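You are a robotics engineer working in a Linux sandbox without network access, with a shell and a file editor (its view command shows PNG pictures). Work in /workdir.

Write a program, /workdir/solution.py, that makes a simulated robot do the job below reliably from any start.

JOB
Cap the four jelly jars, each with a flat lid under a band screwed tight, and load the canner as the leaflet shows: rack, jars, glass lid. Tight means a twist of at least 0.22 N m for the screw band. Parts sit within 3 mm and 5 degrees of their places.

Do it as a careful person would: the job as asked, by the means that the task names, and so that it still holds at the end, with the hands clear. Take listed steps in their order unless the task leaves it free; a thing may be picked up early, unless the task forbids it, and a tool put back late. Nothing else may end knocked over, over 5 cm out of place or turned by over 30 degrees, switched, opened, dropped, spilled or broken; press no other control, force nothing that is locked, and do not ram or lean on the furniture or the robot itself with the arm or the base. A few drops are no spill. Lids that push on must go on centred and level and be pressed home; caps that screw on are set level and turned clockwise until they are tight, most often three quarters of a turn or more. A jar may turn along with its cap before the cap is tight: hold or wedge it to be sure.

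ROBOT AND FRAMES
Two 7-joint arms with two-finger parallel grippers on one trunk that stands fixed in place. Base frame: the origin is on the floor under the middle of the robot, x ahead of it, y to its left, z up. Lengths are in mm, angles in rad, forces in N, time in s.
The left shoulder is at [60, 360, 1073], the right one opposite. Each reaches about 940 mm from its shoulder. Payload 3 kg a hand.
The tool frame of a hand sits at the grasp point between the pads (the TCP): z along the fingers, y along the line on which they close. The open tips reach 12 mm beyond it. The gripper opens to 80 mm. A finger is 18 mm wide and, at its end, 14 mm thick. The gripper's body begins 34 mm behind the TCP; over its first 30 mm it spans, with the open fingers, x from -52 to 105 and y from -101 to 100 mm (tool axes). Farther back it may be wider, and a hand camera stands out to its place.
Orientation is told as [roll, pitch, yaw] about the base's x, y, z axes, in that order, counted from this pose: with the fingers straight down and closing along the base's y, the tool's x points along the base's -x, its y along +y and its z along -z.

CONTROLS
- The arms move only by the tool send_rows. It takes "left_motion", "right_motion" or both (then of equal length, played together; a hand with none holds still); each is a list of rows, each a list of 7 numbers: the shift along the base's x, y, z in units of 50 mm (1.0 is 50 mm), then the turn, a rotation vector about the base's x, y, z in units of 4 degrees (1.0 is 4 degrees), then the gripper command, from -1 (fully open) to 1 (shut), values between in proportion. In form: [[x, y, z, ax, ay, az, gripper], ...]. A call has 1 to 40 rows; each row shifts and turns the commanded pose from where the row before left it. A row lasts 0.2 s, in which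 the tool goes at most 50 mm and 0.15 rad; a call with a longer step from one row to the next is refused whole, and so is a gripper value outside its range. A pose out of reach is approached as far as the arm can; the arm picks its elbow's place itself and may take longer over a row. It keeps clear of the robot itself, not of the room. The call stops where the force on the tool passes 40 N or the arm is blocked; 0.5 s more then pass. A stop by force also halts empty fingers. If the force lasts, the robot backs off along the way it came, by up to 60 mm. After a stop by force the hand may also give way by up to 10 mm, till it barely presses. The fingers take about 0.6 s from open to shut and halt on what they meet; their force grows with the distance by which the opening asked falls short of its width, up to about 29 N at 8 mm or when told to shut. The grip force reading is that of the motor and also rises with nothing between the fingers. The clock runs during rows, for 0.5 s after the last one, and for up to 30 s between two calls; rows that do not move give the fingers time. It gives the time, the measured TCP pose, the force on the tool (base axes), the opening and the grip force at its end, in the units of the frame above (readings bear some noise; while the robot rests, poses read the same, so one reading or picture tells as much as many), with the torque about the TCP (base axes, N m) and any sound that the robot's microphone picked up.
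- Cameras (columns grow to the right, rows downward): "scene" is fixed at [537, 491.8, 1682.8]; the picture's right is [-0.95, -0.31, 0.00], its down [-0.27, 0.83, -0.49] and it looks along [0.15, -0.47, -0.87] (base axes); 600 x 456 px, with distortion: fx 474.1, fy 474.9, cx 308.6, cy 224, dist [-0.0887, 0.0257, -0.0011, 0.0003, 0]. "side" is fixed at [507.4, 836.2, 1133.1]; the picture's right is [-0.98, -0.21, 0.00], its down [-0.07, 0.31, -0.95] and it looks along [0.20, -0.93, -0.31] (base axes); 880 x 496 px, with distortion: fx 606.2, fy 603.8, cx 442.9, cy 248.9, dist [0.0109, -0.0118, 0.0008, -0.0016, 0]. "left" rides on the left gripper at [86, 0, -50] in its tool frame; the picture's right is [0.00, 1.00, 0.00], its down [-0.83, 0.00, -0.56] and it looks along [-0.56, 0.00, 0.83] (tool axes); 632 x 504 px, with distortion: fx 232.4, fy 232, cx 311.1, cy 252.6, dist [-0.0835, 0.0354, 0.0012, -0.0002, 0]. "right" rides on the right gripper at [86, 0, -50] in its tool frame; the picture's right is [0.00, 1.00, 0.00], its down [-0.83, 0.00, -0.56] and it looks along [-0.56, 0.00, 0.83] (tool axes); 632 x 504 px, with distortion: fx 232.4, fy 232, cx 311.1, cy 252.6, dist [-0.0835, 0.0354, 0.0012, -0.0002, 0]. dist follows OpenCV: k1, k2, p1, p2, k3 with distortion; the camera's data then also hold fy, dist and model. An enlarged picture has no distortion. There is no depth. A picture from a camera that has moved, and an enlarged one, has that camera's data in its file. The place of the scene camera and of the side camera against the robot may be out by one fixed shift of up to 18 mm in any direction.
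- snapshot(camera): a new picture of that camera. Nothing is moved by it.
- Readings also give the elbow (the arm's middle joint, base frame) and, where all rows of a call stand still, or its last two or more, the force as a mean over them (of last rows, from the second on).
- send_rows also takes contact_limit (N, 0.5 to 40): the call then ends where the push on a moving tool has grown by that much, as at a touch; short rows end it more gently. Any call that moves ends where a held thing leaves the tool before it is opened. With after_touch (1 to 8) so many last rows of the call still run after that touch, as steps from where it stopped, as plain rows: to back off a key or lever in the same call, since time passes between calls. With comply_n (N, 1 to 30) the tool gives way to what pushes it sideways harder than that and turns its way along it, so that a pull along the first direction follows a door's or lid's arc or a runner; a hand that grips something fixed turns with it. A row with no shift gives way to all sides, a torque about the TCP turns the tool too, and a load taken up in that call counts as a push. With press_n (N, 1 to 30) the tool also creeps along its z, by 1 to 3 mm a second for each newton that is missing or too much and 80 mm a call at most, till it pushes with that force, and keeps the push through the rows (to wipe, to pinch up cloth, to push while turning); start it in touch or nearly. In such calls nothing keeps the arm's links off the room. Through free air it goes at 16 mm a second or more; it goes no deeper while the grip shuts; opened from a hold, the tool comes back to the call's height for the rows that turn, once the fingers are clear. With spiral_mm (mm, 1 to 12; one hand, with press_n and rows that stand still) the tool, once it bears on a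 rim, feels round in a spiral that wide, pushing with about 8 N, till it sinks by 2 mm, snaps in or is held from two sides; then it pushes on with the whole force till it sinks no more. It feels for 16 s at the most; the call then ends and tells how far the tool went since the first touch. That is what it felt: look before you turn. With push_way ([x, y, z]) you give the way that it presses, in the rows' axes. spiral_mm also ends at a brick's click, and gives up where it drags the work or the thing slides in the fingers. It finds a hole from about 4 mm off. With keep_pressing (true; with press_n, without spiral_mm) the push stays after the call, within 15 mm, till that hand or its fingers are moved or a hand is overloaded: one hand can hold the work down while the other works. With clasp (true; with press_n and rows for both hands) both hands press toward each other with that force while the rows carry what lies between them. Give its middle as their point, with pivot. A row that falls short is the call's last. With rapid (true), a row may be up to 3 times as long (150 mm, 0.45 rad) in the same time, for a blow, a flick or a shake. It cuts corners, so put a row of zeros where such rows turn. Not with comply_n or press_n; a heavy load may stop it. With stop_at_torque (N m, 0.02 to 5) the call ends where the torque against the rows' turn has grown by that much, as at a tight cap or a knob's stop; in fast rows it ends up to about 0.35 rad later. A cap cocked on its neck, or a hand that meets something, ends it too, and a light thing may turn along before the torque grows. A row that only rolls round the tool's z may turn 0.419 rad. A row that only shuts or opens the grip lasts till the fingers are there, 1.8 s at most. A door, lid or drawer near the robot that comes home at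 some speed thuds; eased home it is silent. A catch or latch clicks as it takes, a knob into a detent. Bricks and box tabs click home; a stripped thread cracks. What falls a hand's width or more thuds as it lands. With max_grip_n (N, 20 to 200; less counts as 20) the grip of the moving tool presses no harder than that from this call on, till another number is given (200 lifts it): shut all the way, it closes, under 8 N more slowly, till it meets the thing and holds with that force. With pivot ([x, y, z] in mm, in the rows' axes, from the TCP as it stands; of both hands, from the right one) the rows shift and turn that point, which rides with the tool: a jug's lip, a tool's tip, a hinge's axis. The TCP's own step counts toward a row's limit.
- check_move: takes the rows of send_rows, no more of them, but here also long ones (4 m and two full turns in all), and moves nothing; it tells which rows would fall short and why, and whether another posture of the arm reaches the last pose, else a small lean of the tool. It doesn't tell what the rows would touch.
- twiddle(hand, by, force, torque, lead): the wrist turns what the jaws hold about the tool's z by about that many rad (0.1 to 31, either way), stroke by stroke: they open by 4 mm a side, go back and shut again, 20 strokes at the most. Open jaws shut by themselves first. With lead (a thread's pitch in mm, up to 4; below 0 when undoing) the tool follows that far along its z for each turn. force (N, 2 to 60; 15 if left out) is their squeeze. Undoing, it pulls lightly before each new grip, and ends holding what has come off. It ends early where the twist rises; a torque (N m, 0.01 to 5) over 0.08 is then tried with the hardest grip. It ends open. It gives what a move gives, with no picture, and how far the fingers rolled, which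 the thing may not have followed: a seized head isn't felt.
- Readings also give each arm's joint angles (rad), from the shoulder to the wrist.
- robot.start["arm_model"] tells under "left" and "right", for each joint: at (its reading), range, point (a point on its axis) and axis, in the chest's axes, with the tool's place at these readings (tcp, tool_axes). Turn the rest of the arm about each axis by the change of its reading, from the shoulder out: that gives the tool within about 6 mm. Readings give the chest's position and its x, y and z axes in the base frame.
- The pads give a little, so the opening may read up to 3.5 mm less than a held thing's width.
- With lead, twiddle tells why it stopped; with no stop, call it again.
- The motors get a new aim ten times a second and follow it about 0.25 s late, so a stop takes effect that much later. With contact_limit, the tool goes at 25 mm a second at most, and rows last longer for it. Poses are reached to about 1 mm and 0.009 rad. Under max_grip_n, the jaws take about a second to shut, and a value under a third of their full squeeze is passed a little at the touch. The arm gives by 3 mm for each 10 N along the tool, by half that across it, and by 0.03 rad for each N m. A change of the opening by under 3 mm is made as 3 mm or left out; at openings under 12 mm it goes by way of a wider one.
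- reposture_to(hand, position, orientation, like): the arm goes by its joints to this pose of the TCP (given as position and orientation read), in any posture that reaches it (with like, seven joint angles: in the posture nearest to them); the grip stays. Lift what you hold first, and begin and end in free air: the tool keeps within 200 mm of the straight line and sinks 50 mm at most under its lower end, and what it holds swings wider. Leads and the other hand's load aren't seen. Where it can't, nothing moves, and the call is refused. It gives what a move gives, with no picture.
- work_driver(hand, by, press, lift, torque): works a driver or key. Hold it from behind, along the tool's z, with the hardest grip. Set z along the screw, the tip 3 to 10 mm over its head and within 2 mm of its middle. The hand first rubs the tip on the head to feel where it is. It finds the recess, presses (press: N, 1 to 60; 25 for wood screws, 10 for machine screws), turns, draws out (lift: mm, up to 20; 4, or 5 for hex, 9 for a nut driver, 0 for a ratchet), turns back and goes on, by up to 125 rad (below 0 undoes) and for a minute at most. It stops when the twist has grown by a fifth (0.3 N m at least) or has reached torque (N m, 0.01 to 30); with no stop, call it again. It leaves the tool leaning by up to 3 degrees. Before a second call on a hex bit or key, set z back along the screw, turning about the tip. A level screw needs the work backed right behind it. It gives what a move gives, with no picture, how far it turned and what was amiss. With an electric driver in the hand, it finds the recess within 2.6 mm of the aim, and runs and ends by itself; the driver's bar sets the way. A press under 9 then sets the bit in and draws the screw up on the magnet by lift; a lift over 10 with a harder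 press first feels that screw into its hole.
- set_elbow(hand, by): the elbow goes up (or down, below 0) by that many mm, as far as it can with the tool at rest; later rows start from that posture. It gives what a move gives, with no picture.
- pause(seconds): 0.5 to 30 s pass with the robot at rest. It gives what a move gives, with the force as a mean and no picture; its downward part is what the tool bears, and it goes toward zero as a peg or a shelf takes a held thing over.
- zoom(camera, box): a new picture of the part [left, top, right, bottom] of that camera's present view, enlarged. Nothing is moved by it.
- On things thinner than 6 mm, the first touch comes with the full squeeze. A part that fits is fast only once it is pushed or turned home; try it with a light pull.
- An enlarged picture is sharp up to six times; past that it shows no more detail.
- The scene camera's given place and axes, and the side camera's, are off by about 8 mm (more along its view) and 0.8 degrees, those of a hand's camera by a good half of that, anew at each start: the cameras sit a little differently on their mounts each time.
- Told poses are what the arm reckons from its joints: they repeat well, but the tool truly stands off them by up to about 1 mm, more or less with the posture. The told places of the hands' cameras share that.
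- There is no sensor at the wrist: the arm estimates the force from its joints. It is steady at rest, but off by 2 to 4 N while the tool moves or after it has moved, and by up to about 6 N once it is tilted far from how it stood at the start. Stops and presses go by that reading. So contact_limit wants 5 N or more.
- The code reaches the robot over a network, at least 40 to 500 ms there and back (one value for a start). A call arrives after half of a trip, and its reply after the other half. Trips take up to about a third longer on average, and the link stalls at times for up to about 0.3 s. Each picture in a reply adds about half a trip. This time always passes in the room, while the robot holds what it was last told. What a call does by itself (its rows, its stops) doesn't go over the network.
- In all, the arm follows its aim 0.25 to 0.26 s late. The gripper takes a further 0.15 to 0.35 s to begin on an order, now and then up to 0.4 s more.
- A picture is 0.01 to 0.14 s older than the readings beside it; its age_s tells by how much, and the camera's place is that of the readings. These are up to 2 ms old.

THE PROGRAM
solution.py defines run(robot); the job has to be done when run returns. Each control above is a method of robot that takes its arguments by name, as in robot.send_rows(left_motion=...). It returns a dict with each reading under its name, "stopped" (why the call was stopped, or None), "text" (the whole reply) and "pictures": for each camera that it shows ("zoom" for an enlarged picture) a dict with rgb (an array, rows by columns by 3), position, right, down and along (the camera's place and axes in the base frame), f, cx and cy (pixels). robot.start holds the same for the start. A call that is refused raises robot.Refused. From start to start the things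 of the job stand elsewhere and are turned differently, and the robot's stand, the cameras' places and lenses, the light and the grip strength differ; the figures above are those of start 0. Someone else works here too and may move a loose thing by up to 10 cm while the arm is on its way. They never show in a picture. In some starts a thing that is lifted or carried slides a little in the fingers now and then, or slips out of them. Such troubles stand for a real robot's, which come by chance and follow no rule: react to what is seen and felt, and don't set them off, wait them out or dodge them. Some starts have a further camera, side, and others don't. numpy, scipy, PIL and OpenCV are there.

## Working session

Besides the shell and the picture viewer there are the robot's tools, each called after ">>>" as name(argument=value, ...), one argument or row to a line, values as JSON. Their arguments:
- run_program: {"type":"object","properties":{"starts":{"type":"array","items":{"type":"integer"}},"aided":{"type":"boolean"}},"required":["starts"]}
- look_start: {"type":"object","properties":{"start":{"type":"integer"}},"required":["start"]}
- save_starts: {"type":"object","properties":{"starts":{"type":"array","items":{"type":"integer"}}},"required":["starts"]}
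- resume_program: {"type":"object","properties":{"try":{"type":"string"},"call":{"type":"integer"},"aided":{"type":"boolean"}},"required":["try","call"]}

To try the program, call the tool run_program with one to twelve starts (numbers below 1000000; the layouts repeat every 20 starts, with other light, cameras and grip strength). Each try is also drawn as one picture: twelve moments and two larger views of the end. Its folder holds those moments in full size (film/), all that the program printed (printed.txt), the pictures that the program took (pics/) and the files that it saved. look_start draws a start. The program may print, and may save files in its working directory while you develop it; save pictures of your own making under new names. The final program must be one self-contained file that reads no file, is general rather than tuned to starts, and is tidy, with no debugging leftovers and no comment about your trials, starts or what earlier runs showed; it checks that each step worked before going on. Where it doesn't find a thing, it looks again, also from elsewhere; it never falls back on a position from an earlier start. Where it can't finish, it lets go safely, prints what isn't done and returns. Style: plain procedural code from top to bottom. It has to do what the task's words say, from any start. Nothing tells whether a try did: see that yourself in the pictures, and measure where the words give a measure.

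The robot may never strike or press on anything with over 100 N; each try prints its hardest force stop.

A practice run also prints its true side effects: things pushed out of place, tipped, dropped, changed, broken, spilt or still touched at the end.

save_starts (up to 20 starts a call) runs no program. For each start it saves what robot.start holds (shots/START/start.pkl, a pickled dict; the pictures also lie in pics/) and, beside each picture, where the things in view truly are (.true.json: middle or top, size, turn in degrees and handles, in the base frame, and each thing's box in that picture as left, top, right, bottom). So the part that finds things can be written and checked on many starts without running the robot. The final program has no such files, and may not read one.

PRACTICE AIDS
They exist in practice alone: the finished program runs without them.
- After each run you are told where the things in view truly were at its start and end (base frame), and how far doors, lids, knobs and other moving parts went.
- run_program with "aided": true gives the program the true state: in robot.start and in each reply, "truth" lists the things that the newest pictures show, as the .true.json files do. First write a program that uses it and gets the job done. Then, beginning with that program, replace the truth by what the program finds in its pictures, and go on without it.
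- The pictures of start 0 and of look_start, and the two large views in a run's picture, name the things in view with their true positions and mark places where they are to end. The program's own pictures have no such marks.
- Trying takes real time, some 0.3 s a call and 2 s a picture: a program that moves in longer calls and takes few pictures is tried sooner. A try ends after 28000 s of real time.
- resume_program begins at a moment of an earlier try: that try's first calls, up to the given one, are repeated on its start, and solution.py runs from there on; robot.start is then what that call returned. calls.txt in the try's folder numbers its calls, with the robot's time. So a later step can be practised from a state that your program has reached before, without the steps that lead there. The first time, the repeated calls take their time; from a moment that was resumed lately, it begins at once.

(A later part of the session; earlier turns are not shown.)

```bash
cd /workdir; grep -v '^   \. ' runs/017_start0/printed.txt | grep -v '^$' | sed 's/cap_next\///; s/\[0. 0. 0.\] //; s/  */ /g' | cut -c1-170 | head -60
```

```text
GOODS 3 [('lid', [621.0, 249.0, 760.0]), ('lid', [704.0, 249.0, 766.0]), ('lid', [786.0, 245.0, 760.0]), ('lid', [869.0, 244.0, 760.0])]
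MOUNT [ -2.23 -2.46 2.09 0.68 -0.11 1.01 764.96] 24 [0.17 0.27 0.38]
FIT 17 refresh/search canner [697.07 -31.82 847.42] [3.01 0. 0. ] d[-0.43 0.68 -2.58] s0.78 | [697.0, -32.0] 850.0 y3.0 t0
FIT 19 survey_tray/refresh/search tray [740.71 248.02 750.72] [-1.87 0. 0. ] d[ 0.71 -1.98 2.22] s0.71 | [741.0, 251.0] 763.0 y-92.0 t0
GOODS 25 [('band', [863.0, 330.0, 768.0]), ('lid', [622.0, 255.0, 766.0]), ('band', [785.0, 335.0, 764.0]), ('lid', [702.0, 253.0, 762.0]), ('lid', [782.0, 250.0, 766.0])
FIT 27 lay_lid/locate jar [619.03 172.02 812.65] d[0.72 0.51 2.65] s0.91 | [619.0, 172.0] 814.0 y-92.0 t0
FIT 29 lay_lid/carry/pick/locate lid [621.53 254.82 764.88] d[-0.18 0.01 -1.12] s1.00 | [621.0, 255.0] 766.0 y-92.0 t0
PLAN left lid {'merit': 5.0, 'gap': 5.0, 'lean': 0.0, 'yaw': -1.29}
FIT 32 lay_lid/carry/pick/take_hold/still_there lid [621.14 255.68 766.08] d[-0.39 0.85 1.21] s0.85 | [621.0, 255.0] 766.0 y-92.0 t0
FIT 41 lay_lid/carry/put/held_pose lid [619.54 171.88 851.26] [-0.06 -1.55 -0.86] d[0.44 0.18 0.16] s0.97 | [619.0, 172.0] 853.0 y-92.0 t0
FIT 42 lay_lid/carry/put/still_there jar [619.27 171.64 813.08] d[ 0.25 -0.38 0.43] s0.79 | [619.0, 172.0] 814.0 y-92.0 t0
FIT 50 lay_lid/locate lidded [619.49 172.15 814.11] d[ 0.47 0.13 -0.03] s1.00 | [619.0, 172.0] 815.0 y-92.0 t0
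FIT 52 lay_band/locate lidded [619.47 171.95 813.99] d[-0.02 -0.2 -0.12] s1.00 | [619.0, 172.0] 815.0 y-92.0 t0
FIT 54 lay_band/carry/pick/locate band [623.84 337.75 766.67] d[ 0.43 1.33 -1.33] s1.00 | [624.0, 338.0] 768.0 y-92.0 t0
PLAN left band {'merit': 3.77, 'gap': 4.81, 'lean': -0.1, 'yaw': -0.94}
FIT 57 lay_band/carry/pick/take_hold/still_there band [624.24 337.65 767.69] d[ 0.4 -0.1 1.01] s0.96 | [624.0, 338.0] 768.0 y-92.0 t0
FIT 66 lay_band/carry/put/held_pose band [620.21 171.81 858.25] [ 0.4 -0.07 0.14] d[ 0.91 -0.09 2.05] s0.97 | [620.0, 172.0] 859.0 y-91.0 t0
FIT 67 lay_band/carry/put/still_there lidded [619.63 172.26 814.38] d[0.16 0.31 0.39] s0.65 | [619.0, 172.0] 815.0 y-92.0 t0
FIT 75 run_down/locate capped [619.87 172.71 821.93] d[0.4 0.76 0.14] s0.99 | [620.0, 173.0] 823.0 y-91.0 t0
Traceback (most recent call last):
 File "solution.py", line 904, in run
 try: _run0(robot)
 ~~~~~^^^^^^^
 File "solution.py", line 845, in run
 while not cap_next():
 ~~~~~~~~^^
 File "solution.py", line 788, in cap_next
 run_down(jar)
 ~~~~~~~~^^^^^
 File "solution.py", line 716, in run_down
 first = bearing("left", jar["pose"]) + WRIST_RANGE["left"][1] - 0.1
 ~~~~~~~^^^^^^^^^^^^^^^^^^^^^
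 File "solution.py", line 39, in bearing
 way = place - SHOULDER[hand]
 ~~~~~~^~~~~~~~~~~~~~~~
ValueError: operands could not be broadcast together with shapes (6,) (3,) 
end
```

```bash
cd /workdir && wc -l src/* && cat build.sh && cat src/a_motion.py src/b_vision.py
```

```text
   99 src/a_motion.py
  155 src/b_vision.py
   83 src/c_things.py
  100 src/d_plan.py
  119 src/e_find.py
   87 src/f_handle.py
  213 src/g_job.py
   56 src/gather.py
   51 src/z_debug.py
  963 total
#!/bin/bash
cd /workdir; cat src/[a-g]_*.py > solution.py
[ "$1" = final ] || cat src/z_debug.py >> solution.py
python3 -m py_compile solution.py && wc -l solution.py
import cv2
import numpy as np
from scipy.optimize import least_squares
from scipy.spatial.transform import Rotation

SHOULDER = {"left": np.array([60., 360., 1073.]), "right": np.array([60., -360., 1073.])}
WRIST_RANGE = {"left": (-3.45, 1.85), "right": (-1.85, 3.45)}
PARK = {"left": np.array([520., 400., 1020.]), "right": np.array([520., -350., 1020.])}
FINGERS_DOWN = np.diag([-1., 1., -1.])
UP = np.array([0., 0., 1.])
CAMERA_PLACE = np.array([86., 0., -50.])
CAMERA_AXES = np.array([[0, 1, 0], [-0.827, 0, -0.562], [-0.562, 0, 0.827]]).T
state = {}


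class Setback(Exception):
    pass


def call(control, **arguments):
    reply = getattr(state["robot"], control)(**arguments)
    state["readings"].update(reply)
    return reply


def reading(hand, name):
    return np.array(state["readings"][f"{hand}_{name}"], float)


def heading(yaw):
    return np.array([np.cos(yaw), np.sin(yaw), 0.])


def tool_axes(yaw, lean):
    return Rotation.from_euler("xyz", [0, -lean, yaw]).as_matrix() @ FINGERS_DOWN


def bearing(hand, place):
    way = place - SHOULDER[hand]
    return np.arctan2(way[1], way[0])


def tool(hand):
    axes = Rotation.from_euler("xyz", reading(hand, "orientation")).as_matrix() @ FINGERS_DOWN
    return reading(hand, "position"), axes


def posture(hand):
    place, axes = tool(hand)
    middle = bearing(hand, place) + np.mean(WRIST_RANGE[hand])
    yaw = middle + (np.arctan2(-axes[0, 1], axes[1, 1]) - middle + np.pi) % (2 * np.pi) - np.pi
    return place, yaw, np.arctan2(axes[:, 2] @ heading(yaw), -axes[2, 2])


def spare_reach(hand, place, yaw, lean):
    fingers = np.sin(lean) * heading(yaw) - np.cos(lean) * UP
    way = place - 207 * fingers - SHOULDER[hand]
    along = way @ fingers
    return 710 - np.hypot(np.linalg.norm(way - along * fingers) - 88, along)


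def move(hand, place=None, yaw=None, lean=None, step=30., turn=0.13, **options):
    start, yaw0, lean0 = posture(hand)
    place = start if place is None else np.array(place, float)
    yaw, lean = yaw0 if yaw is None else yaw, lean0 if lean is None else lean
    count = int(np.ceil(max(1, np.linalg.norm(place - start) / step, np.hypot(yaw - yaw0, lean - lean0) / turn)))
    grip = 1 - state["opening"][hand] / 40
    (here, axes), rows = tool(hand), []
    for share in np.arange(1, count + 1) / count:
        there, angles = start + share * (place - start), (yaw0 + share * (yaw - yaw0), lean0 + share * (lean - lean0))
        there = there + min(0., spare_reach(hand, there, *angles) + 4) * heading(bearing(hand, there))
        spin = Rotation.from_matrix(tool_axes(*angles) @ axes.T).as_rotvec(degrees=True)
        rows.append([*((there - here) / 50).tolist(), *(spin / 4).tolist(), grip])
        here, axes = there, tool_axes(*angles)
    rows.append([0.] * 6 + [grip])
    for first in range(0, len(rows), 40):
        reply = call("send_rows", **{hand + "_motion": rows[first:first + 40]}, **options)
        if reply["stopped"]:
            return False
    return True


def shift(hand, way, **options):
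    return move(hand, reading(hand, "position") + way, **options)


def go(hand, place, yaw=None, lean=None, **options):
    for _ in range(3):
        if not move(hand, place, yaw, lean, **options):
            raise Setback(f"the {hand} arm was stopped on its way")
        if np.linalg.norm(place - reading(hand, "position")) < 3:
            return
    raise Setback(f"the {hand} arm fell short of its goal")


def set_opening(hand, opening, force=200):
    state["opening"][hand] = opening
    call("send_rows", **{hand + "_motion": [[0.] * 6 + [1 - opening / 40]]}, max_grip_n=force)
    return float(reading(hand, "width"))


def circle(radius, z=0., middle=(0., 0.), count=60):
    turn = np.arange(count) * 2 * np.pi / count
    c, s = np.cos(turn), np.sin(turn)
    return np.c_[middle[0] + radius * c, middle[1] + radius * s, z + 0 * c, c, s]


def bar(start, end, z, count):
    way = np.subtract(end, start) / np.linalg.norm(np.subtract(end, start))
    return np.c_[np.linspace(start, end, count), np.tile([z, way[1], -way[0]], (count, 1))]


def frame_of(pose):
    return Rotation.from_euler("zxy", pose[3:6]).as_matrix()


def placed(outline, pose):
    axes = frame_of(pose)
    return pose[:3] + outline[:, :3] @ axes.T, outline[:, 3:] @ axes[:, :2].T


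def lens(picture):
    return (np.array([[picture["f"], 0, picture["cx"]], [0, picture.get("fy", picture["f"]), picture["cy"]], [0, 0, 1.]]),
            np.array(picture.get("dist", np.zeros(5)), float))


def pixels(picture, points):
    matrix, (k1, k2, p1, p2, k3) = lens(picture)
    local = (points - picture["position"]) @ picture["axes"]
    depth = np.maximum(local[..., 2], 1.)
    x, y = local[..., 0] / depth, local[..., 1] / depth
    r2 = x * x + y * y
    bend = 1 + r2 * (k1 + r2 * (k2 + r2 * k3))
    u = x * bend + 2 * p1 * x * y + p2 * (r2 + 2 * x * x)
    v = y * bend + 2 * p2 * x * y + p1 * (r2 + 2 * y * y)
    return np.clip(np.stack([u, v], -1) * np.diag(matrix)[:2] + matrix[:2, 2], -1e4, 1e4)


def mounted(picture, mount):
    axes = Rotation.from_matrix(picture["axes"]).as_matrix()
    return dict(picture, position=picture["position"] + axes @ mount[:3],
                axes=axes @ Rotation.from_rotvec(mount[3:] / 100).as_matrix())


def pixel_size(picture, place):
    return max((place[:3] - picture["position"]) @ picture["axes"][:, 2], 30.) / picture["f"]


def sample(picture, points, blur):
    blur = round(blur, 1)
    if blur not in picture["shades"]:
        picture["shades"][blur] = np.log(cv2.GaussianBlur(picture["rgb"].astype(np.float32), (0, 0), blur) + 25)
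    at = pixels(picture, points).astype(np.float32)
    return cv2.remap(picture["shades"][blur], at[..., 0], at[..., 1], cv2.INTER_LINEAR, borderValue=(np.nan,) * 3)


def edge_field(picture, middle, size, cell):
    steps = np.arange(-size, size + 1) * cell
    x, y = np.meshgrid(steps, steps, indexing="ij")
    flat = sample(picture, middle + np.stack([x, y, 0 * x], -1), max(0.6, 0.6 * cell / pixel_size(picture, middle)))
    slope = np.nan_to_num(np.gradient(flat, axis=0)) + 1j * np.nan_to_num(np.gradient(flat, axis=1))
    return (slope ** 2).sum(-1) / ((abs(slope) ** 2).sum(-1) + 0.002)


def score_maps(picture, outline, middle, span, cell, yaws):
    half = int(np.ceil(span / cell))
    size = half + int(np.hypot(outline[:, 0], outline[:, 1]).max() / cell) + 2
    maps = np.zeros((len(yaws), 2 * half + 1, 2 * half + 1))
    for z in np.unique(outline[:, 2]):
        field = edge_field(picture, middle + z * UP, size, cell)
        for total, yaw in zip(maps, yaws):
            points, normals = placed(outline[outline[:, 2] == z], np.array([0, 0, 0, yaw, 0, 0]))
            for (i, j), way in zip(np.rint(points[:, :2] / cell).astype(int) + size - half, normals @ [1, -1j, 0]):
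                total += (field[i:i + 2 * half + 1, j:j + 2 * half + 1] * way ** 2).real
    return maps / len(outline)


def matches(pictures, outline, guess, span, cell, rises=(0.,), turns=(0.,), count=1):
    yaws = guess[3] + np.array(turns)
    maps = np.array([np.sort([score_maps(p, outline, guess[:3] + rise * UP, span, cell, yaws) for p in pictures], 0)[-2:].mean(0)
                     for rise in rises])
    half, found = maps.shape[-1] // 2, []
    rows, columns = np.indices(maps.shape[2:])
    for _ in range(count):
        k, n, i, j = np.unravel_index(maps.argmax(), maps.shape)
        place = guess[:3] + [(i - half) * cell, (j - half) * cell, rises[k]]
        found.append((np.r_[place, yaws[n], 0, 0], maps[k, n, i, j]))
        maps[..., np.hypot(rows - i, columns - j) * cell < 35] = -1
    return found


def edge_rays(picture, points, normals, window):
    steps = np.linspace(-window, window, 33)
    lines = sample(picture, points[:, None] + steps[:, None] * normals[:, None], 0.9)
    slope = np.linalg.norm(np.gradient(lines, steps, axis=1), axis=2)
    seen = np.isfinite(slope).all(1)
    slope = np.nan_to_num(slope)
    peaks = (slope[:, 1:-1] >= slope[:, :-2]) & (slope[:, 1:-1] > slope[:, 2:])
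    best = (peaks * slope[:, 1:-1] * np.exp(-(steps[1:-1] / window) ** 2)).argmax(1) + 1
    before, top, after = (slope[np.arange(len(best)), best + d] for d in (-1, 0, 1))
    shift = steps[best] + window / 16 * np.clip(0.5 * (after - before) / (2 * top - before - after + 1e-9), -0.5, 0.5)
    rays = points + shift[:, None] * normals - picture["position"]
    good = seen & peaks.any(1) & (top * pixel_size(picture, points.mean(0)) > 0.012)
    return rays / np.linalg.norm(rays, axis=1, keepdims=True), good


def edge_gaps(picture, outline, pose, rays):
    points, normals = placed(outline, pose)
    across = np.cross(rays, np.cross(frame_of(pose)[:, 2], normals))
    return ((points - picture["position"]) * across).sum(1) / np.linalg.norm(across, axis=1)


def refine(pictures, outline, pose, free, window):
    pose, free = pose.copy(), list(free)
    grain = max(pixel_size(p, pose) for p in pictures)
    slack = np.array([20, 20, 20, 0.5, 0.3, 0.3])[free]
    for window in np.maximum(window * np.array([1, 0.7, 0.5, 0.4]), 2.5 * grain):
        edges = [edge_rays(p, *placed(outline, pose), window) for p in pictures]
        start = pose[free]

        def gaps(values):
            pose[free] = values
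            return np.concatenate([edge_gaps(p, outline, pose, rays)[good] for p, (rays, good) in zip(pictures, edges)]
                                  + [(values - start) / slack])
        fit = least_squares(gaps, start, loss="cauchy", f_scale=window / 5, x_scale=slack)
        pose[free] = fit.x
    return pose, np.sum(abs(fit.fun[:-len(free)]) < 0.15 + 0.6 * grain) / (len(outline) * len(pictures))


def sight_lines(picture, marks, radius, guess):
    outline = np.vstack([circle(radius, 0, mark, 20) for mark in marks])
    pose, _ = matches([picture], outline, guess, 30, 1.2, np.arange(-20, 21, 2.5), np.arange(-2, 3) * 0.02)[0]
    pose, _ = refine([picture], outline, pose, range(6), 3.)
    lines = []
    for number, mark in enumerate(marks):
        middle = np.r_[pose[:3] + frame_of(pose)[:, :2] @ mark, 0, 0, 0]
        middle, support = refine([picture], circle(radius, count=40), middle, [0, 1], 2.)
        if support > 0.6:
            lines.append((picture, number, (middle[:3] - picture["position"]) @ picture["axes"]))
    return lines


def solve_mount(lines, marks, guess):
    def misses(values):
        spots = np.c_[values[7:].reshape(-1, 2), np.full(len(marks), values[6])]
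        views = [mounted(picture, values[:6]) for picture, _, _ in lines]
        return np.array([np.cross((spots[number] - view["position"]) @ view["axes"], way / np.linalg.norm(way))
                         for view, (_, number, way) in zip(views, lines)])
    start = np.r_[np.zeros(6), guess[2], (guess[:2] + marks @ frame_of(guess)[:2, :2].T).ravel()]
    weight = np.r_[[0.02] * 3, [0.1] * 3, 0.01, np.full(2 * len(marks), 0.001)]
    values = start
    for scale in (2., 0.2):
        values = least_squares(lambda v: np.r_[misses(v).ravel(), (v - start) * weight], values, loss="soft_l1", f_scale=scale).x
    return values, np.linalg.norm(misses(values), axis=1)
```

```bash
cd /workdir && cat src/c_things.py src/d_plan.py
```

```text
POCKETS = np.array([[40., 40.], [40., -40.], [-40., 40.], [-40., -40.]])
HOLES = np.array([radius * heading(k * np.pi / 2)[:2] for k in range(4) for radius in (45, 62, 79)])
BAND = np.r_[circle(20.3), circle(27.9)]
HANDLES = np.vstack([bar((s * x, -16), (s * x, 16), -18, 8) for s in (-1, 1) for x in (128.5, 136.3)]
                    + [bar((s * 108, t * y), (s * 122, t * (y - 1)), -18, 4) for s in (-1, 1) for t in (-1, 1) for y in (22.5, 30)])
KINDS = {
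    "lid": dict(outline=circle(24.3), tints=[(21.5, 0, "gold")], solids=[(0, 0, 24.3, 0)], level=766, depth=3,
                grip=8.3, width=48.5, opening=58),
    "band": dict(outline=BAND, tints=[(24, 0, "grey")], solids=[(0, 0, 28, 0)], level=768, depth=14,
                 grip=2., width=55.7, opening=63),
    "jar": dict(outline=np.r_[circle(21.3), circle(24.4), circle(21.3, -6.5, count=30)], tints=[(9, -6.5, "red")],
                solids=[(0, 0, 28, 0)], level=814, depth=60, grip=3., width=49., opening=62),
    "lidded": dict(outline=circle(24.3), tints=[(22.3, 0, "gold")], solids=[(0, 0, 28, 0)], level=815.5, depth=61.5,
                   grip=3., width=49., opening=62),
    "capped": dict(outline=BAND, tints=[(24, 0, "grey"), (12, -1, "gold")], solids=[(0, 0, 28, 0)], level=819, depth=62.6,
                   grip=5., width=55.7, opening=63),
    "tray": dict(outline=np.vstack([bar((-145, y), (145, y), 0, 24) for y in (-127.5, -124.7, 124.7, 127.5)]
                                   + [bar((x, -107), (x, 107), 0, 18) for x in (-165, -162.2, 162.2, 165)]),
                 tints=[], solids=[], level=760.5, depth=10.5),
    "rack": dict(outline=np.vstack([circle(93.6)] + [circle(3.9, 0, hole, 8) for hole in HOLES]
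                                   + [circle(30.2, 11, pocket, 14) for pocket in POCKETS]),
                 tints=[], solids=[(0, 0, 94, 12), (0, 0, 9, 82)], level=752, depth=2, grip=76., width=18., opening=44),
    "canner": dict(outline=np.r_[circle(101.7, count=80), circle(98.7, count=80), HANDLES], tints=[],
                   solids=[(0, 98.7, 102, 0), (120, 0, 18, -13), (-120, 0, 18, -13)], level=850, depth=100),
    "glass": dict(outline=np.r_[circle(104.8, count=90), circle(93.7, count=50), circle(15.9, 30, count=30)], tints=[],
                  solids=[(0, 0, 105, 10), (0, 0, 16, 34)], level=759, depth=9, grip=30., width=32., opening=60),
}
JARS = ("jar", "lidded", "capped")
TRAY_GOODS = ("lid", "band") + JARS
ANGULAR = ("tray", "rack", "canner")


def things(*kinds):
    return [thing for thing in state["things"] if thing["kind"] in kinds]


def size_of(kind):
    return np.hypot(*KINDS[kind]["outline"][:, :2].T).max()


def apart(one, other):
    return np.linalg.norm(one[:2] - other[:2])


def upright(place, yaw=0.):
    return np.r_[place[:3], yaw, 0., 0.]


def photograph(hand, place, radius):
    here, axes = tool(hand)
    camera = dict(state["robot"].start["pictures"][hand], position=here + axes @ CAMERA_PLACE, axes=axes @ CAMERA_AXES)
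    corners = pixels(mounted(camera, state["mount"][hand]), place[:3] + np.r_[circle(radius, -8), circle(radius, 8)][:, :3])
    size = np.array(camera["rgb"].shape[1::-1])
    low = np.clip(corners.min(0), 0, size - 100)
    box = np.r_[low, np.clip(corners.max(0), low + 100, size)].astype(int).tolist()
    picture = call("zoom", camera=hand, box=box)["pictures"]["zoom"]
    picture = dict(picture, position=np.array(picture["position"], float), shades={},
                   axes=np.c_[picture["right"], picture["down"], picture["along"]])
    return mounted(picture, state["mount"][hand])


def tints_fit(pictures, kind, pose):
    picture = min(pictures, key=lambda p: apart(p["position"], pose))
    for radius, z, wanted in KINDS[kind]["tints"]:
        colours = sample(picture, placed(circle(radius, z), pose)[0][None], 0.8)[0]
        colours = colours[np.isfinite(colours).all(1)]
        if not len(colours):
            return False
        red, green, blue = np.median(colours, 0)
        if wanted != ("red" if red - 2 * green + blue > 0.2 else "gold" if green - blue > 0.26 else "grey"):
            return False
    return True


def fit(picture, kind, guess, span, rise, tilted=False):
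    outline = KINDS[kind]["outline"]
    cell = 0.6 if kind in TRAY_GOODS else 1.2
    turns = np.arange(-4, 5) * 0.02 if kind in ANGULAR else (0.,)
    pose, _ = matches([picture], outline, guess, span, cell, np.arange(-rise, rise + 0.1, 1.5), turns)[0]
    free = [0, 1, 2] + [3] * (kind in ANGULAR) + [4, 5] * tilted
    return refine([picture], outline, pose, free, 2.5 * cell)


YAWS = np.arange(-4.3, 4.3, 0.07)
LEANS = sorted(np.radians(np.arange(-20, 25, 2.)), key=lambda lean: abs(lean - 0.001))


def hand_points(opening):
    fingers = [(x, side * (opening / 2 + out), z) for side in (-1, 1) for x in (-9.5, 0, 9.5)
               for out, z in ((0, 11.7), (5, 11.7), (10, 11.7), (14, 11.7), (18, 0), (22, -12), (26, -23), (26, -34))]
    body = [(x, y, z) for y in range(-100, 101, 4) for x, z in ((-18, -34), (18, -34), (-32, -56), (32, -56))]
    bump = [(x, y, -45) for x in range(-52, -29, 4) for y in (-20, 0, 20)]
    camera = [(x, y, -48) for x in range(69, 106, 4) for y in (-16, 0, 16)]
    return np.array(fingers + body + bump + camera, float)


def solids(skip=None):
    found = [(*(thing["pose"][:2] + out * heading(thing["pose"][3])[:2]), inner, outer, thing["pose"][2] + top)
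             for thing in state["things"] if thing is not skip for out, inner, outer, top in KINDS[thing["kind"]]["solids"]]
    return np.array(found, float).reshape(-1, 5)


def within_reach(hand, place, yaw, lean):
    low, high = WRIST_RANGE[hand]
    return low < yaw - bearing(hand, place) < high and spare_reach(hand, place, yaw, lean) > 0


def clearances(place, lean, opening, skip):
    local = hand_points(opening) @ tool_axes(0., lean).T
    flat = (local @ [1, 1j, 0]) * np.exp(1j * YAWS)[:, None] + place @ [1, 1j, 0]
    z = place[2] + local[:, 2]
    gaps = np.full(flat.shape, 50.)
    for x, y, inner, outer, top in solids(skip):
        distance = apart(np.array([x, y]), place)
        if distance < outer + 130 and (distance > 10 or inner > 0):
            radius = abs(flat - x - 1j * y)
            gaps = np.minimum(gaps, np.maximum(np.maximum(inner - radius, radius - outer), z - top))
    for tray in things("tray"):
        spot = (flat - tray["pose"][:3] @ [1, 1j, 0]) * np.exp(-1j * tray["pose"][3])
        beside = abs(np.maximum(abs(spot.real) - 163.5, abs(spot.imag) - 126)) - 1.6
        gaps = np.minimum(gaps, np.maximum(beside, z - tray["pose"][2] - 2.5))
    return gaps.min(1)


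def room(hand, place, lean, opening, skip):
    reachable = np.array([within_reach(hand, place, yaw, lean) and within_reach(hand, np.r_[place[:2], 945.], yaw, lean)
                          for yaw in YAWS])
    if not reachable.any():
        return np.full(len(YAWS), -99.)
    return np.where(reachable, np.minimum(clearances(place, lean, opening, skip), 5.), -99.)


def best_yaw(rooms, near):
    return YAWS[np.argmax(rooms - 0.25 * abs(YAWS - near))]


def plan(hand, thing, goal):
    kind = KINDS[thing["kind"]]
    best = dict(merit=-np.inf)
    for lean in LEANS:
        if 5 - 10 * abs(lean) < best["merit"]:
            break
        taking = room(hand, thing["pose"][:3] + kind["grip"] * UP, lean, kind["opening"], thing)
        putting = room(hand, goal[:3] + kind["grip"] * UP, lean, kind["width"] + 5, thing)
        if thing["kind"] in ANGULAR:
            taking = np.minimum(taking, putting)
        gap = min(taking.max(), putting.max())
        if gap - 10 * abs(lean) > best["merit"]:
            best = dict(merit=gap - 10 * abs(lean), gap=gap, lean=lean, yaw=best_yaw(taking, posture(hand)[1]))
    return best


def safe_height(hand):
    held = state["held"][hand]
    hang = 12. if held is None else max(12., KINDS[held["kind"]]["grip"] + KINDS[held["kind"]]["depth"])
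    return solids(held)[:, 4].max(initial=KINDS["canner"]["level"]) + hang + 16


def travel(hand, place, yaw, lean):
    here, level = reading(hand, "position"), safe_height(hand)
    if here[2] < level - 3:
        go(hand, np.r_[here[:2], level], step=20)
    go(hand, np.r_[place[:2], max(place[2], level)], yaw, lean)


def park(hand):
    travel(hand, PARK[hand], 0., 0. if state["held"][hand] is None else posture(hand)[2])


def view(hand, place, radius, back, height, yaw=None, lean=0.):
    _, yaw_now, lean_now = posture(hand)
    yaw = yaw_now if yaw is None else yaw
    lean = lean if state["held"][hand] is None else lean_now
    options = [(extra / 25 + abs(turn - yaw), extra, turn) for extra in range(0, 300, 10) for turn in YAWS]
    for _, extra, turn in sorted(options):
        spot = place[:3] - (back + extra) * heading(turn) + height * UP - tool_axes(turn, lean) @ CAMERA_PLACE
        spot[2] = max(spot[2], safe_height(hand))
        if within_reach(hand, spot, turn, lean):
            travel(hand, spot, turn, lean)
            return photograph(hand, place, radius)
    raise Setback("no viewpoint is within reach")
```

```bash
cd /workdir && cat src/e_find.py src/f_handle.py
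```

```text
WORK_AREA = {"left": np.array([740., 230.]), "right": np.array([730., -230.])}
CALIBRATION_VIEWS = ((1.7, 0., 20, 180), (1.0, 0.3, 130, 200), (0., 0., 120, 180), (-1.0, -0.2, 40, 260),
                     (-1.8, 0.2, 150, 190), (-2.8, 0., 70, 190))


def search(hand, kind, middle, span):
    outline = KINDS[kind]["outline"]
    guess = upright(np.r_[middle[:2], KINDS[kind]["level"]], middle[3] if len(middle) > 2 else 0.)
    turns = np.arange(-0.78, 0.79, 0.06) if kind in ANGULAR else (0.,)
    for yaw, back, height in ((0., 140, 320), (1.3, 140, 300), (-1.3, 140, 300), (0.6, 200, 330), (-0.6, 60, 330)):
        picture = view(hand, np.r_[guess[:2], 760.], span + size_of(kind), back, height, yaw)
        for pose, _ in matches([picture], outline, guess, span, 2.5, (-12, -6, 0, 6, 12), turns, count=3):
            pose, support = fit(picture, kind, pose, 8, 8)
            if support > 0.45:
                return pose
    raise Setback(f"the {kind} was not found")


def locate(hand, thing):
    kind = thing["kind"]
    back, height = (12, 120) if kind in TRAY_GOODS else (0.6 * size_of(kind), 210)
    for swing in (0., 1.):
        yaw = posture(hand)[1]
        yaw -= swing * np.sign(yaw - np.mean(WRIST_RANGE[hand]))
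        picture = view(hand, thing["pose"], size_of(kind) + 22, back, height, yaw)
        pose, support = fit(picture, kind, thing["pose"], 14, 9)
        if support > 0.45 and tints_fit([picture], kind, pose):
            thing["pose"] = pose
            return pose
    raise Setback(f"the {kind} is not where it was")


def still_there(hand, thing):
    kind = thing["kind"]
    pose, support = fit(photograph(hand, thing["pose"], size_of(kind) + 12), kind, thing["pose"], 6, 3)
    return support > 0.2 and apart(pose, thing["pose"]) < 3.5


def spot_goods(pictures, kinds, middle, rises):
    seen = []
    for kind in kinds:
        guess = upright(np.r_[middle[:2], KINDS[kind]["level"]])
        for pose, score in matches(pictures, KINDS[kind]["outline"], guess, 270, 1.7, rises, count=12):
            if score > 0.5 and tints_fit(pictures, kind, pose):
                seen.append((score, kind, pose))
    goods = []
    for _, kind, pose in sorted(seen, key=lambda entry: -entry[0]):
        if all(apart(pose, other["pose"]) > 35 for other in goods):
            goods.append(dict(kind=kind, pose=pose))
    return goods


def calibrate(hand, marks, radius, guess):
    side = 1 if hand == "left" else -1
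    reach = np.linalg.norm(marks, axis=1).max() + radius + 25
    lines = []
    for yaw, lean, back, height in CALIBRATION_VIEWS:
        picture = view(hand, guess, reach, back, height, side * yaw, lean)
        seen = sight_lines(picture, marks, radius, guess)
        if len(seen) < len(marks) / 2:
            return False
        lines += seen
    values, misses = solve_mount(lines, marks, guess)
    if np.percentile(misses, 80) > 0.8:
        return False
    state["mount"][hand] = values[:6]
    return True


def calibrate_left():
    for yaw in (-1.3, 1.3, 0., -0.6):
        picture = view("left", np.r_[WORK_AREA["left"], 760.], 300, 120, 290, yaw)
        lids = np.array([lid["pose"] for lid in spot_goods([picture], ["lid"], WORK_AREA["left"], (-12, -6, 0, 6, 12))[:4]])
        if len(lids) >= 3:
            middle = np.r_[lids[:, :2].mean(0), KINDS["lid"]["level"]]
            marks = (picture["position"] + (lids[:, :3] - picture["position"])
                     * ((middle[2] - picture["position"][2]) / (lids[:, 2:3] - picture["position"][2])))[:, :2]
            if calibrate("left", marks - marks.mean(0), 24.3, upright(np.r_[marks.mean(0), middle[2]])):
                return
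    raise Setback("the left camera could not be calibrated")


def calibrate_right():
    for _ in range(3):
        if calibrate("right", HOLES, 3.9, search("right", "rack", WORK_AREA["right"], 260)):
            return
    raise Setback("the right camera could not be calibrated")


def refresh(hand, kind, middle, span):
    known = things(kind)
    pose = search(hand, kind, known[0]["pose"] if known else middle, 130 if known else span)
    if known:
        known[0]["pose"] = pose
    else:
        state["things"].append(dict(kind=kind, pose=pose))


def survey_tray():
    refresh("left", "tray", WORK_AREA["left"], 130)
    middle = things("tray")[0]["pose"]
    held = [thing for thing in state["held"].values() if thing is not None and thing["kind"] in TRAY_GOODS]
    kept = held + [jar for jar in things("capped") if jar.get("loaded") and all(jar is not thing for thing in held)]
    for turn in (0., 0.5, -0.5):
        pictures = [view("left", middle, 300, 115, 280, yaw + turn) for yaw in (1.3, 0., -1.3)]
        goods = [new for new in spot_goods(pictures, TRAY_GOODS, middle, (-12, -8, -4, 0, 4))
                 if all(apart(new["pose"], canner["pose"]) > 100 for canner in things("canner"))]
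        count = {kind: sum(thing["kind"] == kind for thing in goods + kept) for kind in TRAY_GOODS}
        if (sum(count[kind] for kind in JARS) == 4 and count["lid"] == count["jar"]
                and count["band"] == count["jar"] + count["lidded"]):
            break
    old = [jar for jar in things("capped") if all(jar is not thing for thing in kept)]
    for new in goods:
        new["tight"] = new["kind"] == "capped" and bool(old) and (
            all(jar.get("tight") for jar in old) and count["capped"] <= len(things("capped"))
            or any(jar.get("tight") and apart(jar["pose"], new["pose"]) < 15 for jar in old))
    state["things"] = [thing for thing in state["things"] if thing["kind"] not in TRAY_GOODS] + goods + kept


def lower(hand, place, yaw, lean):
    for gap in (12., 4., 0.):
        if reading(hand, "position")[2] > place[2] + gap + 1:
            if not move(hand, place + gap * UP, yaw, lean, step=5 if gap else 2, contact_limit=8):
                break
    return reading(hand, "position")[2] - place[2]


def holds(hand, kind):
    return abs(reading(hand, "width") - KINDS[kind]["width"] + 1) < 3.5


def shut(hand, kind):
    if kind == "lid":
        set_opening(hand, KINDS[kind]["width"] - 9, 20)
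    else:
        set_opening(hand, 0)
    if not holds(hand, kind):
        raise Setback(f"the {hand} hand missed the {kind}")


def take_hold(hand, thing, yaw, lean):
    kind = KINDS[thing["kind"]]
    place = thing["pose"][:3] + kind["grip"] * UP
    state["opening"][hand] = kind["opening"]
    travel(hand, place, yaw, lean)
    if not move(hand, place + 40 * UP, yaw, lean, step=15) or not still_there(hand, thing):
        raise Setback(f"the {thing['kind']} has moved")
    if lower(hand, place, yaw, lean) > 2.5:
        raise Setback(f"something is in the way of the {thing['kind']}")
    shut(hand, thing["kind"])


def pick(hand, thing, goal):
    locate(hand, thing)
    way = plan(hand, thing, goal)
    if way["gap"] < 0:
        raise Setback(f"there is no room to grip the {thing['kind']}")
    take_hold(hand, thing, way["yaw"], way["lean"])
    state["held"][hand] = thing
    thing["grasp"] = thing["pose"][3] - way["yaw"]
    if not shift(hand, 15 * UP, step=5) or not holds(hand, thing["kind"]):
        raise Setback(f"the {thing['kind']} did not come along")


def held_pose(hand):
    thing = state["held"][hand]
    here, yaw, _ = posture(hand)
    guess = upright(here - KINDS[thing["kind"]]["grip"] * UP, yaw + thing["grasp"])
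    if holds(hand, thing["kind"]):
        picture = photograph(hand, guess, size_of(thing["kind"]) + 14)
        pose, support = fit(picture, thing["kind"], guess, 9, 9, tilted=True)
        if support > 0.3:
            return pose
    raise Setback(f"the {thing['kind']} is not in the {hand} hand as it should be")


def let_go(hand, opening):
    set_opening(hand, opening)
    state["held"][hand] = None
    shift(hand, 25 * UP, step=8)


def put(hand, goal, base=None, hover=35.):
    thing = state["held"][hand]
    kind = KINDS[thing["kind"]]
    _, yaw, lean = posture(hand)
    place = goal[:3] + kind["grip"] * UP
    yaw = goal[3] - thing["grasp"] if thing["kind"] in ANGULAR else best_yaw(room(hand, place, lean, kind["width"] + 5, thing), yaw)
    travel(hand, place, yaw, lean)
    go(hand, np.r_[place[:2], min(place[2] + hover, reading(hand, "position")[2])], yaw, lean, step=15)
    pose = held_pose(hand)
    if base is not None and not still_there(hand, base):
        raise Setback(f"the {base['kind']} has moved")
    here, axes = tool(hand)
    along = frame_of(pose)[:, 2] @ heading(yaw)
    if abs(along) > 0.03:
        lean -= along
    if thing["kind"] in ANGULAR:
        yaw += goal[3] - pose[3]
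    offset = (pose[:3] - here) @ axes * [1, 0, 1]
    if lower(hand, goal[:3] - tool_axes(yaw, lean) @ offset - UP, yaw, lean) > 4:
        raise Setback(f"the {thing['kind']} met something on its way down")
    thing["pose"] = goal.copy()
    let_go(hand, kind["width"] + 5 if thing["kind"] == "capped" else kind["opening"])
```

```bash
cd /workdir && cat src/g_job.py src/z_debug.py; cat sub.py dev.py data.py
```

```text
THREAD_PITCH = 5.
BAND_START, BAND_HOME = 9.3, 2.6
TIGHT_TORQUE = 0.5


def forget(thing):
    state["things"] = [other for other in state["things"] if other is not thing]


def can_screw(place, jar):
    spot = place[:3] + (BAND_HOME + 4) * UP if jar["kind"] != "capped" else place[:3] + 4 * UP
    return spare_reach("left", spot, 0., 0.) > 5 and clearances(spot, 0., 63, jar).min() > 1.5


def tray_spots(jar):
    tray = things("tray")[0]["pose"]
    spots = [upright(np.r_[placed(np.array([[x, y, 0, 0, 0.]]), tray)[0][0, :2], jar["pose"][2]])
             for x in range(-120, 121, 10) for y in (-83, 83)]
    return [spot for spot in spots
            if all(apart(spot, other["pose"]) > 74 for other in things(*TRAY_GOODS) if other is not jar)]


def carry(hand, thing, goal, base=None, hover=35.):
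    if state["held"][hand] is not thing:
        pick(hand, thing, goal)
    put(hand, goal, base, hover)


def bring_nearer(jar):
    spots = [spot for spot in tray_spots(jar) if can_screw(spot, jar)]
    if not spots:
        raise Setback("there is no free spot to cap a jar on")
    carry("left", jar, min(spots, key=lambda spot: apart(spot, jar["pose"])))


def easiest(kind, goal):
    held = state["held"]["left"]
    if held is not None and held["kind"] == kind:
        return held
    if not things(kind):
        raise Setback(f"no {kind} is in sight")
    return max(things(kind), key=lambda part: plan("left", part, goal)["merit"] - 0.002 * apart(part["pose"], goal))


def lay_lid(jar):
    mouth = locate("left", jar)
    goal = upright(mouth[:3] + 3.2 * UP)
    lid = easiest("lid", goal)
    carry("left", lid, goal, jar)
    forget(lid)
    jar.update(kind="lidded", pose=upright(mouth[:3] + 1.5 * UP), mouth=mouth)
    if apart(locate("left", jar), mouth) > 1.5:
        raise Setback("the lid is off centre")


def lay_band(jar):
    top = locate("left", jar)
    goal = upright(top[:3] + (BAND_START - 1.5) * UP)
    band = easiest("band", goal)
    carry("left", band, goal, jar)
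    forget(band)
    jar.update(kind="capped", pose=goal, tight=False)


def band_rise(jar):
    return jar["pose"][2] - things("tray")[0]["pose"][2] - 53.5 - BAND_HOME


def run_down(jar):
    locate("left", jar)
    first = bearing("left", jar["pose"]) + WRIST_RANGE["left"][1] - 0.1
    stroke = 4.9
    take_hold("left", jar, first, 0.)
    for number in range(2):
        if number:
            go("left", reading("left", "position"), first, 0., turn=0.3)
            shut("left", "capped")
        top = reading("left", "position")
        shift("left", -4.5 * UP, step=2)
        descent = THREAD_PITCH * stroke / (2 * np.pi)
        if not move("left", reading("left", "position") - descent * UP, first - stroke, 0., turn=0.14):
            raise Setback("the band jammed")
        shift("left", (reading("left", "position")[2] - top[2] + 4.5 + descent) * UP, step=2)
        set_opening("left", 63)
    let_go("left", 63)
    jar["pose"][2] -= BAND_START - BAND_HOME
    locate("left", jar)
    jar["down"] = True


def twist_tight():
    rest = reading("left", "moment")[2]
    for _ in range(3):
        here, yaw, _ = posture("left")
        for _ in range(60):
            move("left", yaw=posture("left")[1] - 0.035)
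            if reading("left", "moment")[2] - rest > TIGHT_TORQUE:
                move("left", yaw=posture("left")[1] + 0.04)
                return
            if posture("left")[1] < -2.3:
                break
        set_opening("left", 64)
        move("left", yaw=-0.9)
        shut("left", "capped")
    raise Setback("the band does not tighten")


def tighten(jar):
    home = locate("left", jar)
    pick("left", jar, home)
    travel("left", np.array([650., 250., 980.]), -0.9, posture("left")[2])
    body = held_pose("left")[:3] - 44.5 * UP
    fingers = tool_axes(np.pi / 2, 1.33)[:, 2]
    state["opening"]["right"] = 80
    go("right", np.array([600., -150., 1060.]), np.pi / 2, 0.)
    go("right", np.array([650., -50., 1040.]), np.pi / 2, 1.33)
    go("right", body - [0, 110, -40], np.pi / 2, 1.33)
    go("right", body - 55 * fingers, np.pi / 2, 1.33, step=15)
    go("right", body - 3 * fingers, np.pi / 2, 1.33, step=8)
    shut("right", "capped")
    twist_tight()
    jar["tight"] = True
    set_opening("right", 80)
    go("right", body - 55 * fingers, step=10)
    go("right", body - [0, 110, -40])
    go("right", np.array([650., -50., 1040.]))
    go("right", np.array([600., -150., 1060.]), np.pi / 2, 0.)
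    put("left", home)


def cap_next():
    waiting = [jar for jar in things(*JARS) if not jar.get("tight")]
    if not waiting:
        return len(things("capped")) == 4
    jar = min(waiting, key=lambda jar: (-JARS.index(jar["kind"]), not can_screw(jar["pose"], jar), jar["pose"][0]))
    if not can_screw(jar["pose"], jar):
        bring_nearer(jar)
    elif jar["kind"] == "jar":
        lay_lid(jar)
    elif jar["kind"] == "lidded":
        lay_band(jar)
    elif not jar.get("down"):
        run_down(jar)
    else:
        tighten(jar)
    return False


def place_rack():
    rack, canner = things("rack")[0], things("canner")[0]
    pot = locate("right", canner)
    turn = (pot[3] - rack["pose"][3] + np.pi / 4) % (np.pi / 2) - np.pi / 4
    goal = upright(pot[:3] - 94 * UP, rack["pose"][3] + turn)
    carry("right", rack, goal, canner, 120)
    locate("right", rack)
    return apart(rack["pose"], goal) < 1.5 and abs(rack["pose"][3] - goal[3]) < 0.04


def pocket_goals():
    rack = things("rack")[0]["pose"]
    return [upright(spot) for spot in placed(np.c_[POCKETS, np.tile([62.6, 0, 0], (4, 1))], rack)[0]]


def load_next():
    waiting = [jar for jar in things("capped") if not jar.get("loaded")]
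    if not waiting:
        return True
    free = [goal for goal in pocket_goals() if all(apart(goal, jar["pose"]) > 20 for jar in things("capped"))]
    goal = max(free, key=lambda goal: apart(goal, SHOULDER["left"]))
    ways = [(plan(hand, jar, goal)["merit"] + (hand == "left") + 0.001 * jar["pose"][0], hand, jar)
            for jar in waiting for hand in ("left", "right")]
    _, hand, jar = max(ways, key=lambda way: way[0])
    park("left" if hand == "right" else "right")
    rack = things("rack")[0]
    locate(hand, rack)
    goal = min(pocket_goals(), key=lambda other: apart(other, goal))
    carry(hand, jar, goal, rack, 120)
    jar["loaded"] = True
    locate(hand, jar)
    return False


def place_glass():
    glass, canner = things("glass")[0], things("canner")[0]
    park("left")
    pot = locate("right", canner)
    goal = upright(pot[:3] + 2 * UP)
    carry("right", glass, goal, canner)
    locate("right", glass)
    return apart(glass["pose"], goal) < 2


def run(robot):
    state.update(robot=robot, readings=dict(robot.start), things=[], opening={"left": 80, "right": 80},
                 held={"left": None, "right": None}, mount={"left": np.zeros(6), "right": np.zeros(6)})
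    park("right")
    calibrate_left()
    refresh("left", "canner", np.array([730., -20.]), 200)
    survey_tray()
    while not cap_next():
        pass
    park("left")
    calibrate_right()
    refresh("right", "rack", WORK_AREA["right"], 260)
    refresh("right", "glass", WORK_AREA["right"], 260)
    refresh("right", "canner", None, 0)
    place_rack()
    while not load_next():
        pass
    place_glass()
    park("right")


# ---- debug harness ----
import pickle as _pk, sys as _sys, traceback as _tb
np.set_printoptions(suppress=True, linewidth=200, precision=2)
_LOG=[]; _N=[0]
def _stack():
    f=_sys._getframe(2); n=[]
    while f and f.f_code.co_name not in('_run0','run'):
        if not f.f_code.co_name.startswith(('_','<')): n.append(f.f_code.co_name)
        f=f.f_back
    return '/'.join(n[::-1])
_call=call
def call(control,**a):
    r=_call(control,**a); _N[0]+=1
    if control=='send_rows':
        h='left' if 'left_motion' in a else 'right'
        notes=[l for l in r['text'].split('\n') if not l.startswith(('time:','left_','right_','chest')) and 'allow a turn' not in l]
        p,y,l=posture(h)
        print(f"   . {_N[0]} t{r['time']:.0f} {_stack()} {h[0]} {p} y{y:.3f} l{l:.3f} w{r[h+'_width']} F{r[h+'_wrist_force']} M{r[h+'_moment'][2]}",*(['NOTE']+notes if notes else []))
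    elif 'truth' in r:
        t=r['truth']; state['truth']=t['things'] if isinstance(t,dict) else t
    return r
_fit=fit
_NAMES={'lid':'flat jar lid','lidded':'flat jar lid','band':'screw band','capped':'screw band','jar':'grape jelly jar','tray':'canning tray','rack':'jar rack','canner':'enamel canner','glass':'glass canner lid'}
def fit(picture,kind,guess,span,rise,tilted=False):
    pose,s=_fit(picture,kind,guess,span,rise,tilted)
    T=sorted([t for t in state.get('truth',[]) if t['name']==_NAMES[kind]],key=lambda t:np.linalg.norm(np.array(t['centre'])-pose[:3]))[:1]
    print(f"FIT {_N[0]} {_stack()} {kind} {pose[:3]} {np.degrees(pose[3:])} d{(pose-guess)[:3]} s{s:.2f}",*[f"| {t['centre'][:2]} {t['foot_top_z'][1]} y{t['yaw']} t{t['tilt']}" for t in T])
    _LOG.append(dict(n=_N[0],where=_stack(),kind=kind,guess=guess.copy(),pose=pose.copy(),support=s,truth=T,pic={k:v for k,v in picture.items() if k not in('shades','rgb')}))
    return pose,s
_spot=spot_goods
def spot_goods(pictures,kinds,middle,rises):
    g=_spot(pictures,kinds,middle,rises)
    print('GOODS',_N[0],[(t['kind'],t['pose'][:3].round().tolist()) for t in g])
    _LOG.append(dict(n=_N[0],where='goods',middle=middle,truth=state.get('truth'),pics=[{k:v for k,v in p.items() if k!='shades'} for p in pictures]))
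    return g
_solve=solve_mount
def solve_mount(*a):
    v,m=_solve(*a); print('MOUNT',v[:7],len(m),np.percentile(m,[50,80,100])); return v,m
_plan=plan
def plan(hand,thing,goal):
    w=_plan(hand,thing,goal)
    if _sys._getframe(1).f_code.co_name=='pick': print('PLAN',hand,thing['kind'],{k:round(float(v),2) for k,v in w.items()})
    return w
_run0=run
def run(robot):
    try: _run0(robot)
    except Exception: print(_tb.format_exc())
    _pk.dump(_LOG,open('log.pkl','wb'))
    print('\n'*45+'end')
def sub(f,a,b,n=1):
    f='/workdir/src/'+f; s=open(f).read(); assert s.count(a)>=1 and (n==0 or s.count(a)==n),(f,a,s.count(a)); open(f,'w').write(s.replace(a,b))
import sys; sys.path.insert(0,'/workdir')
from data import *
np.set_printoptions(suppress=True,linewidth=170,precision=2)
exec(open('/workdir/src/a_motion.py').read()+open('/workdir/src/b_vision.py').read()+open('/workdir/src/c_things.py').read()+open('/workdir/src/d_plan.py').read())
def pic(l):
    p=dict(l['pic']); p['axes']=np.c_[p['right'],p['down'],p['along']]; p['position']=np.array(p['position'],float); p['shades']={}; return p
def truth(l,name): return sorted([np.array([*t['centre'][:2],t['foot_top_z'][1],np.radians(t['yaw']),0,0]) for t in l['truth'] if t['name']==name],key=lambda p:p[0])
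def overlay(p,items,k=1):
    im=cv2.resize(np.ascontiguousarray(p['rgb']),None,fx=k,fy=k,interpolation=cv2.INTER_CUBIC)
    for outline,pose in items:
        for u,v in pixels(p,placed(outline,pose)[0]):
            cv2.circle(im,(int((u+.5)*k*16-8),int((v+.5)*k*16-8)),14,(0,255,0),-1,cv2.LINE_AA,4)
    return im
import pickle,glob,numpy as np,cv2
RUNS=sorted(glob.glob('runs/01[34]_*'),key=lambda d:int(d.split('start')[1]))
def load(d): return pickle.load(open(d+'/log.pkl','rb'))
def tile(ims,n,w,out='v/a.png',h=None):
    h=h or int(w*0.8); T=[]
    for i in ims:
        k=min(w/i.shape[1],h/i.shape[0]); i=cv2.resize(np.ascontiguousarray(i),None,fx=k,fy=k,interpolation=cv2.INTER_AREA)[:h,:w]
        t=np.zeros((h,w,3),np.uint8); t[:i.shape[0],:i.shape[1]]=i; T.append(t)
    while len(T)%n: T.append(np.zeros((h,w,3),np.uint8))
    cv2.imwrite(out,np.vstack([np.hstack(T[i:i+n]) for i in range(0,len(T),n)])[...,::-1])
```

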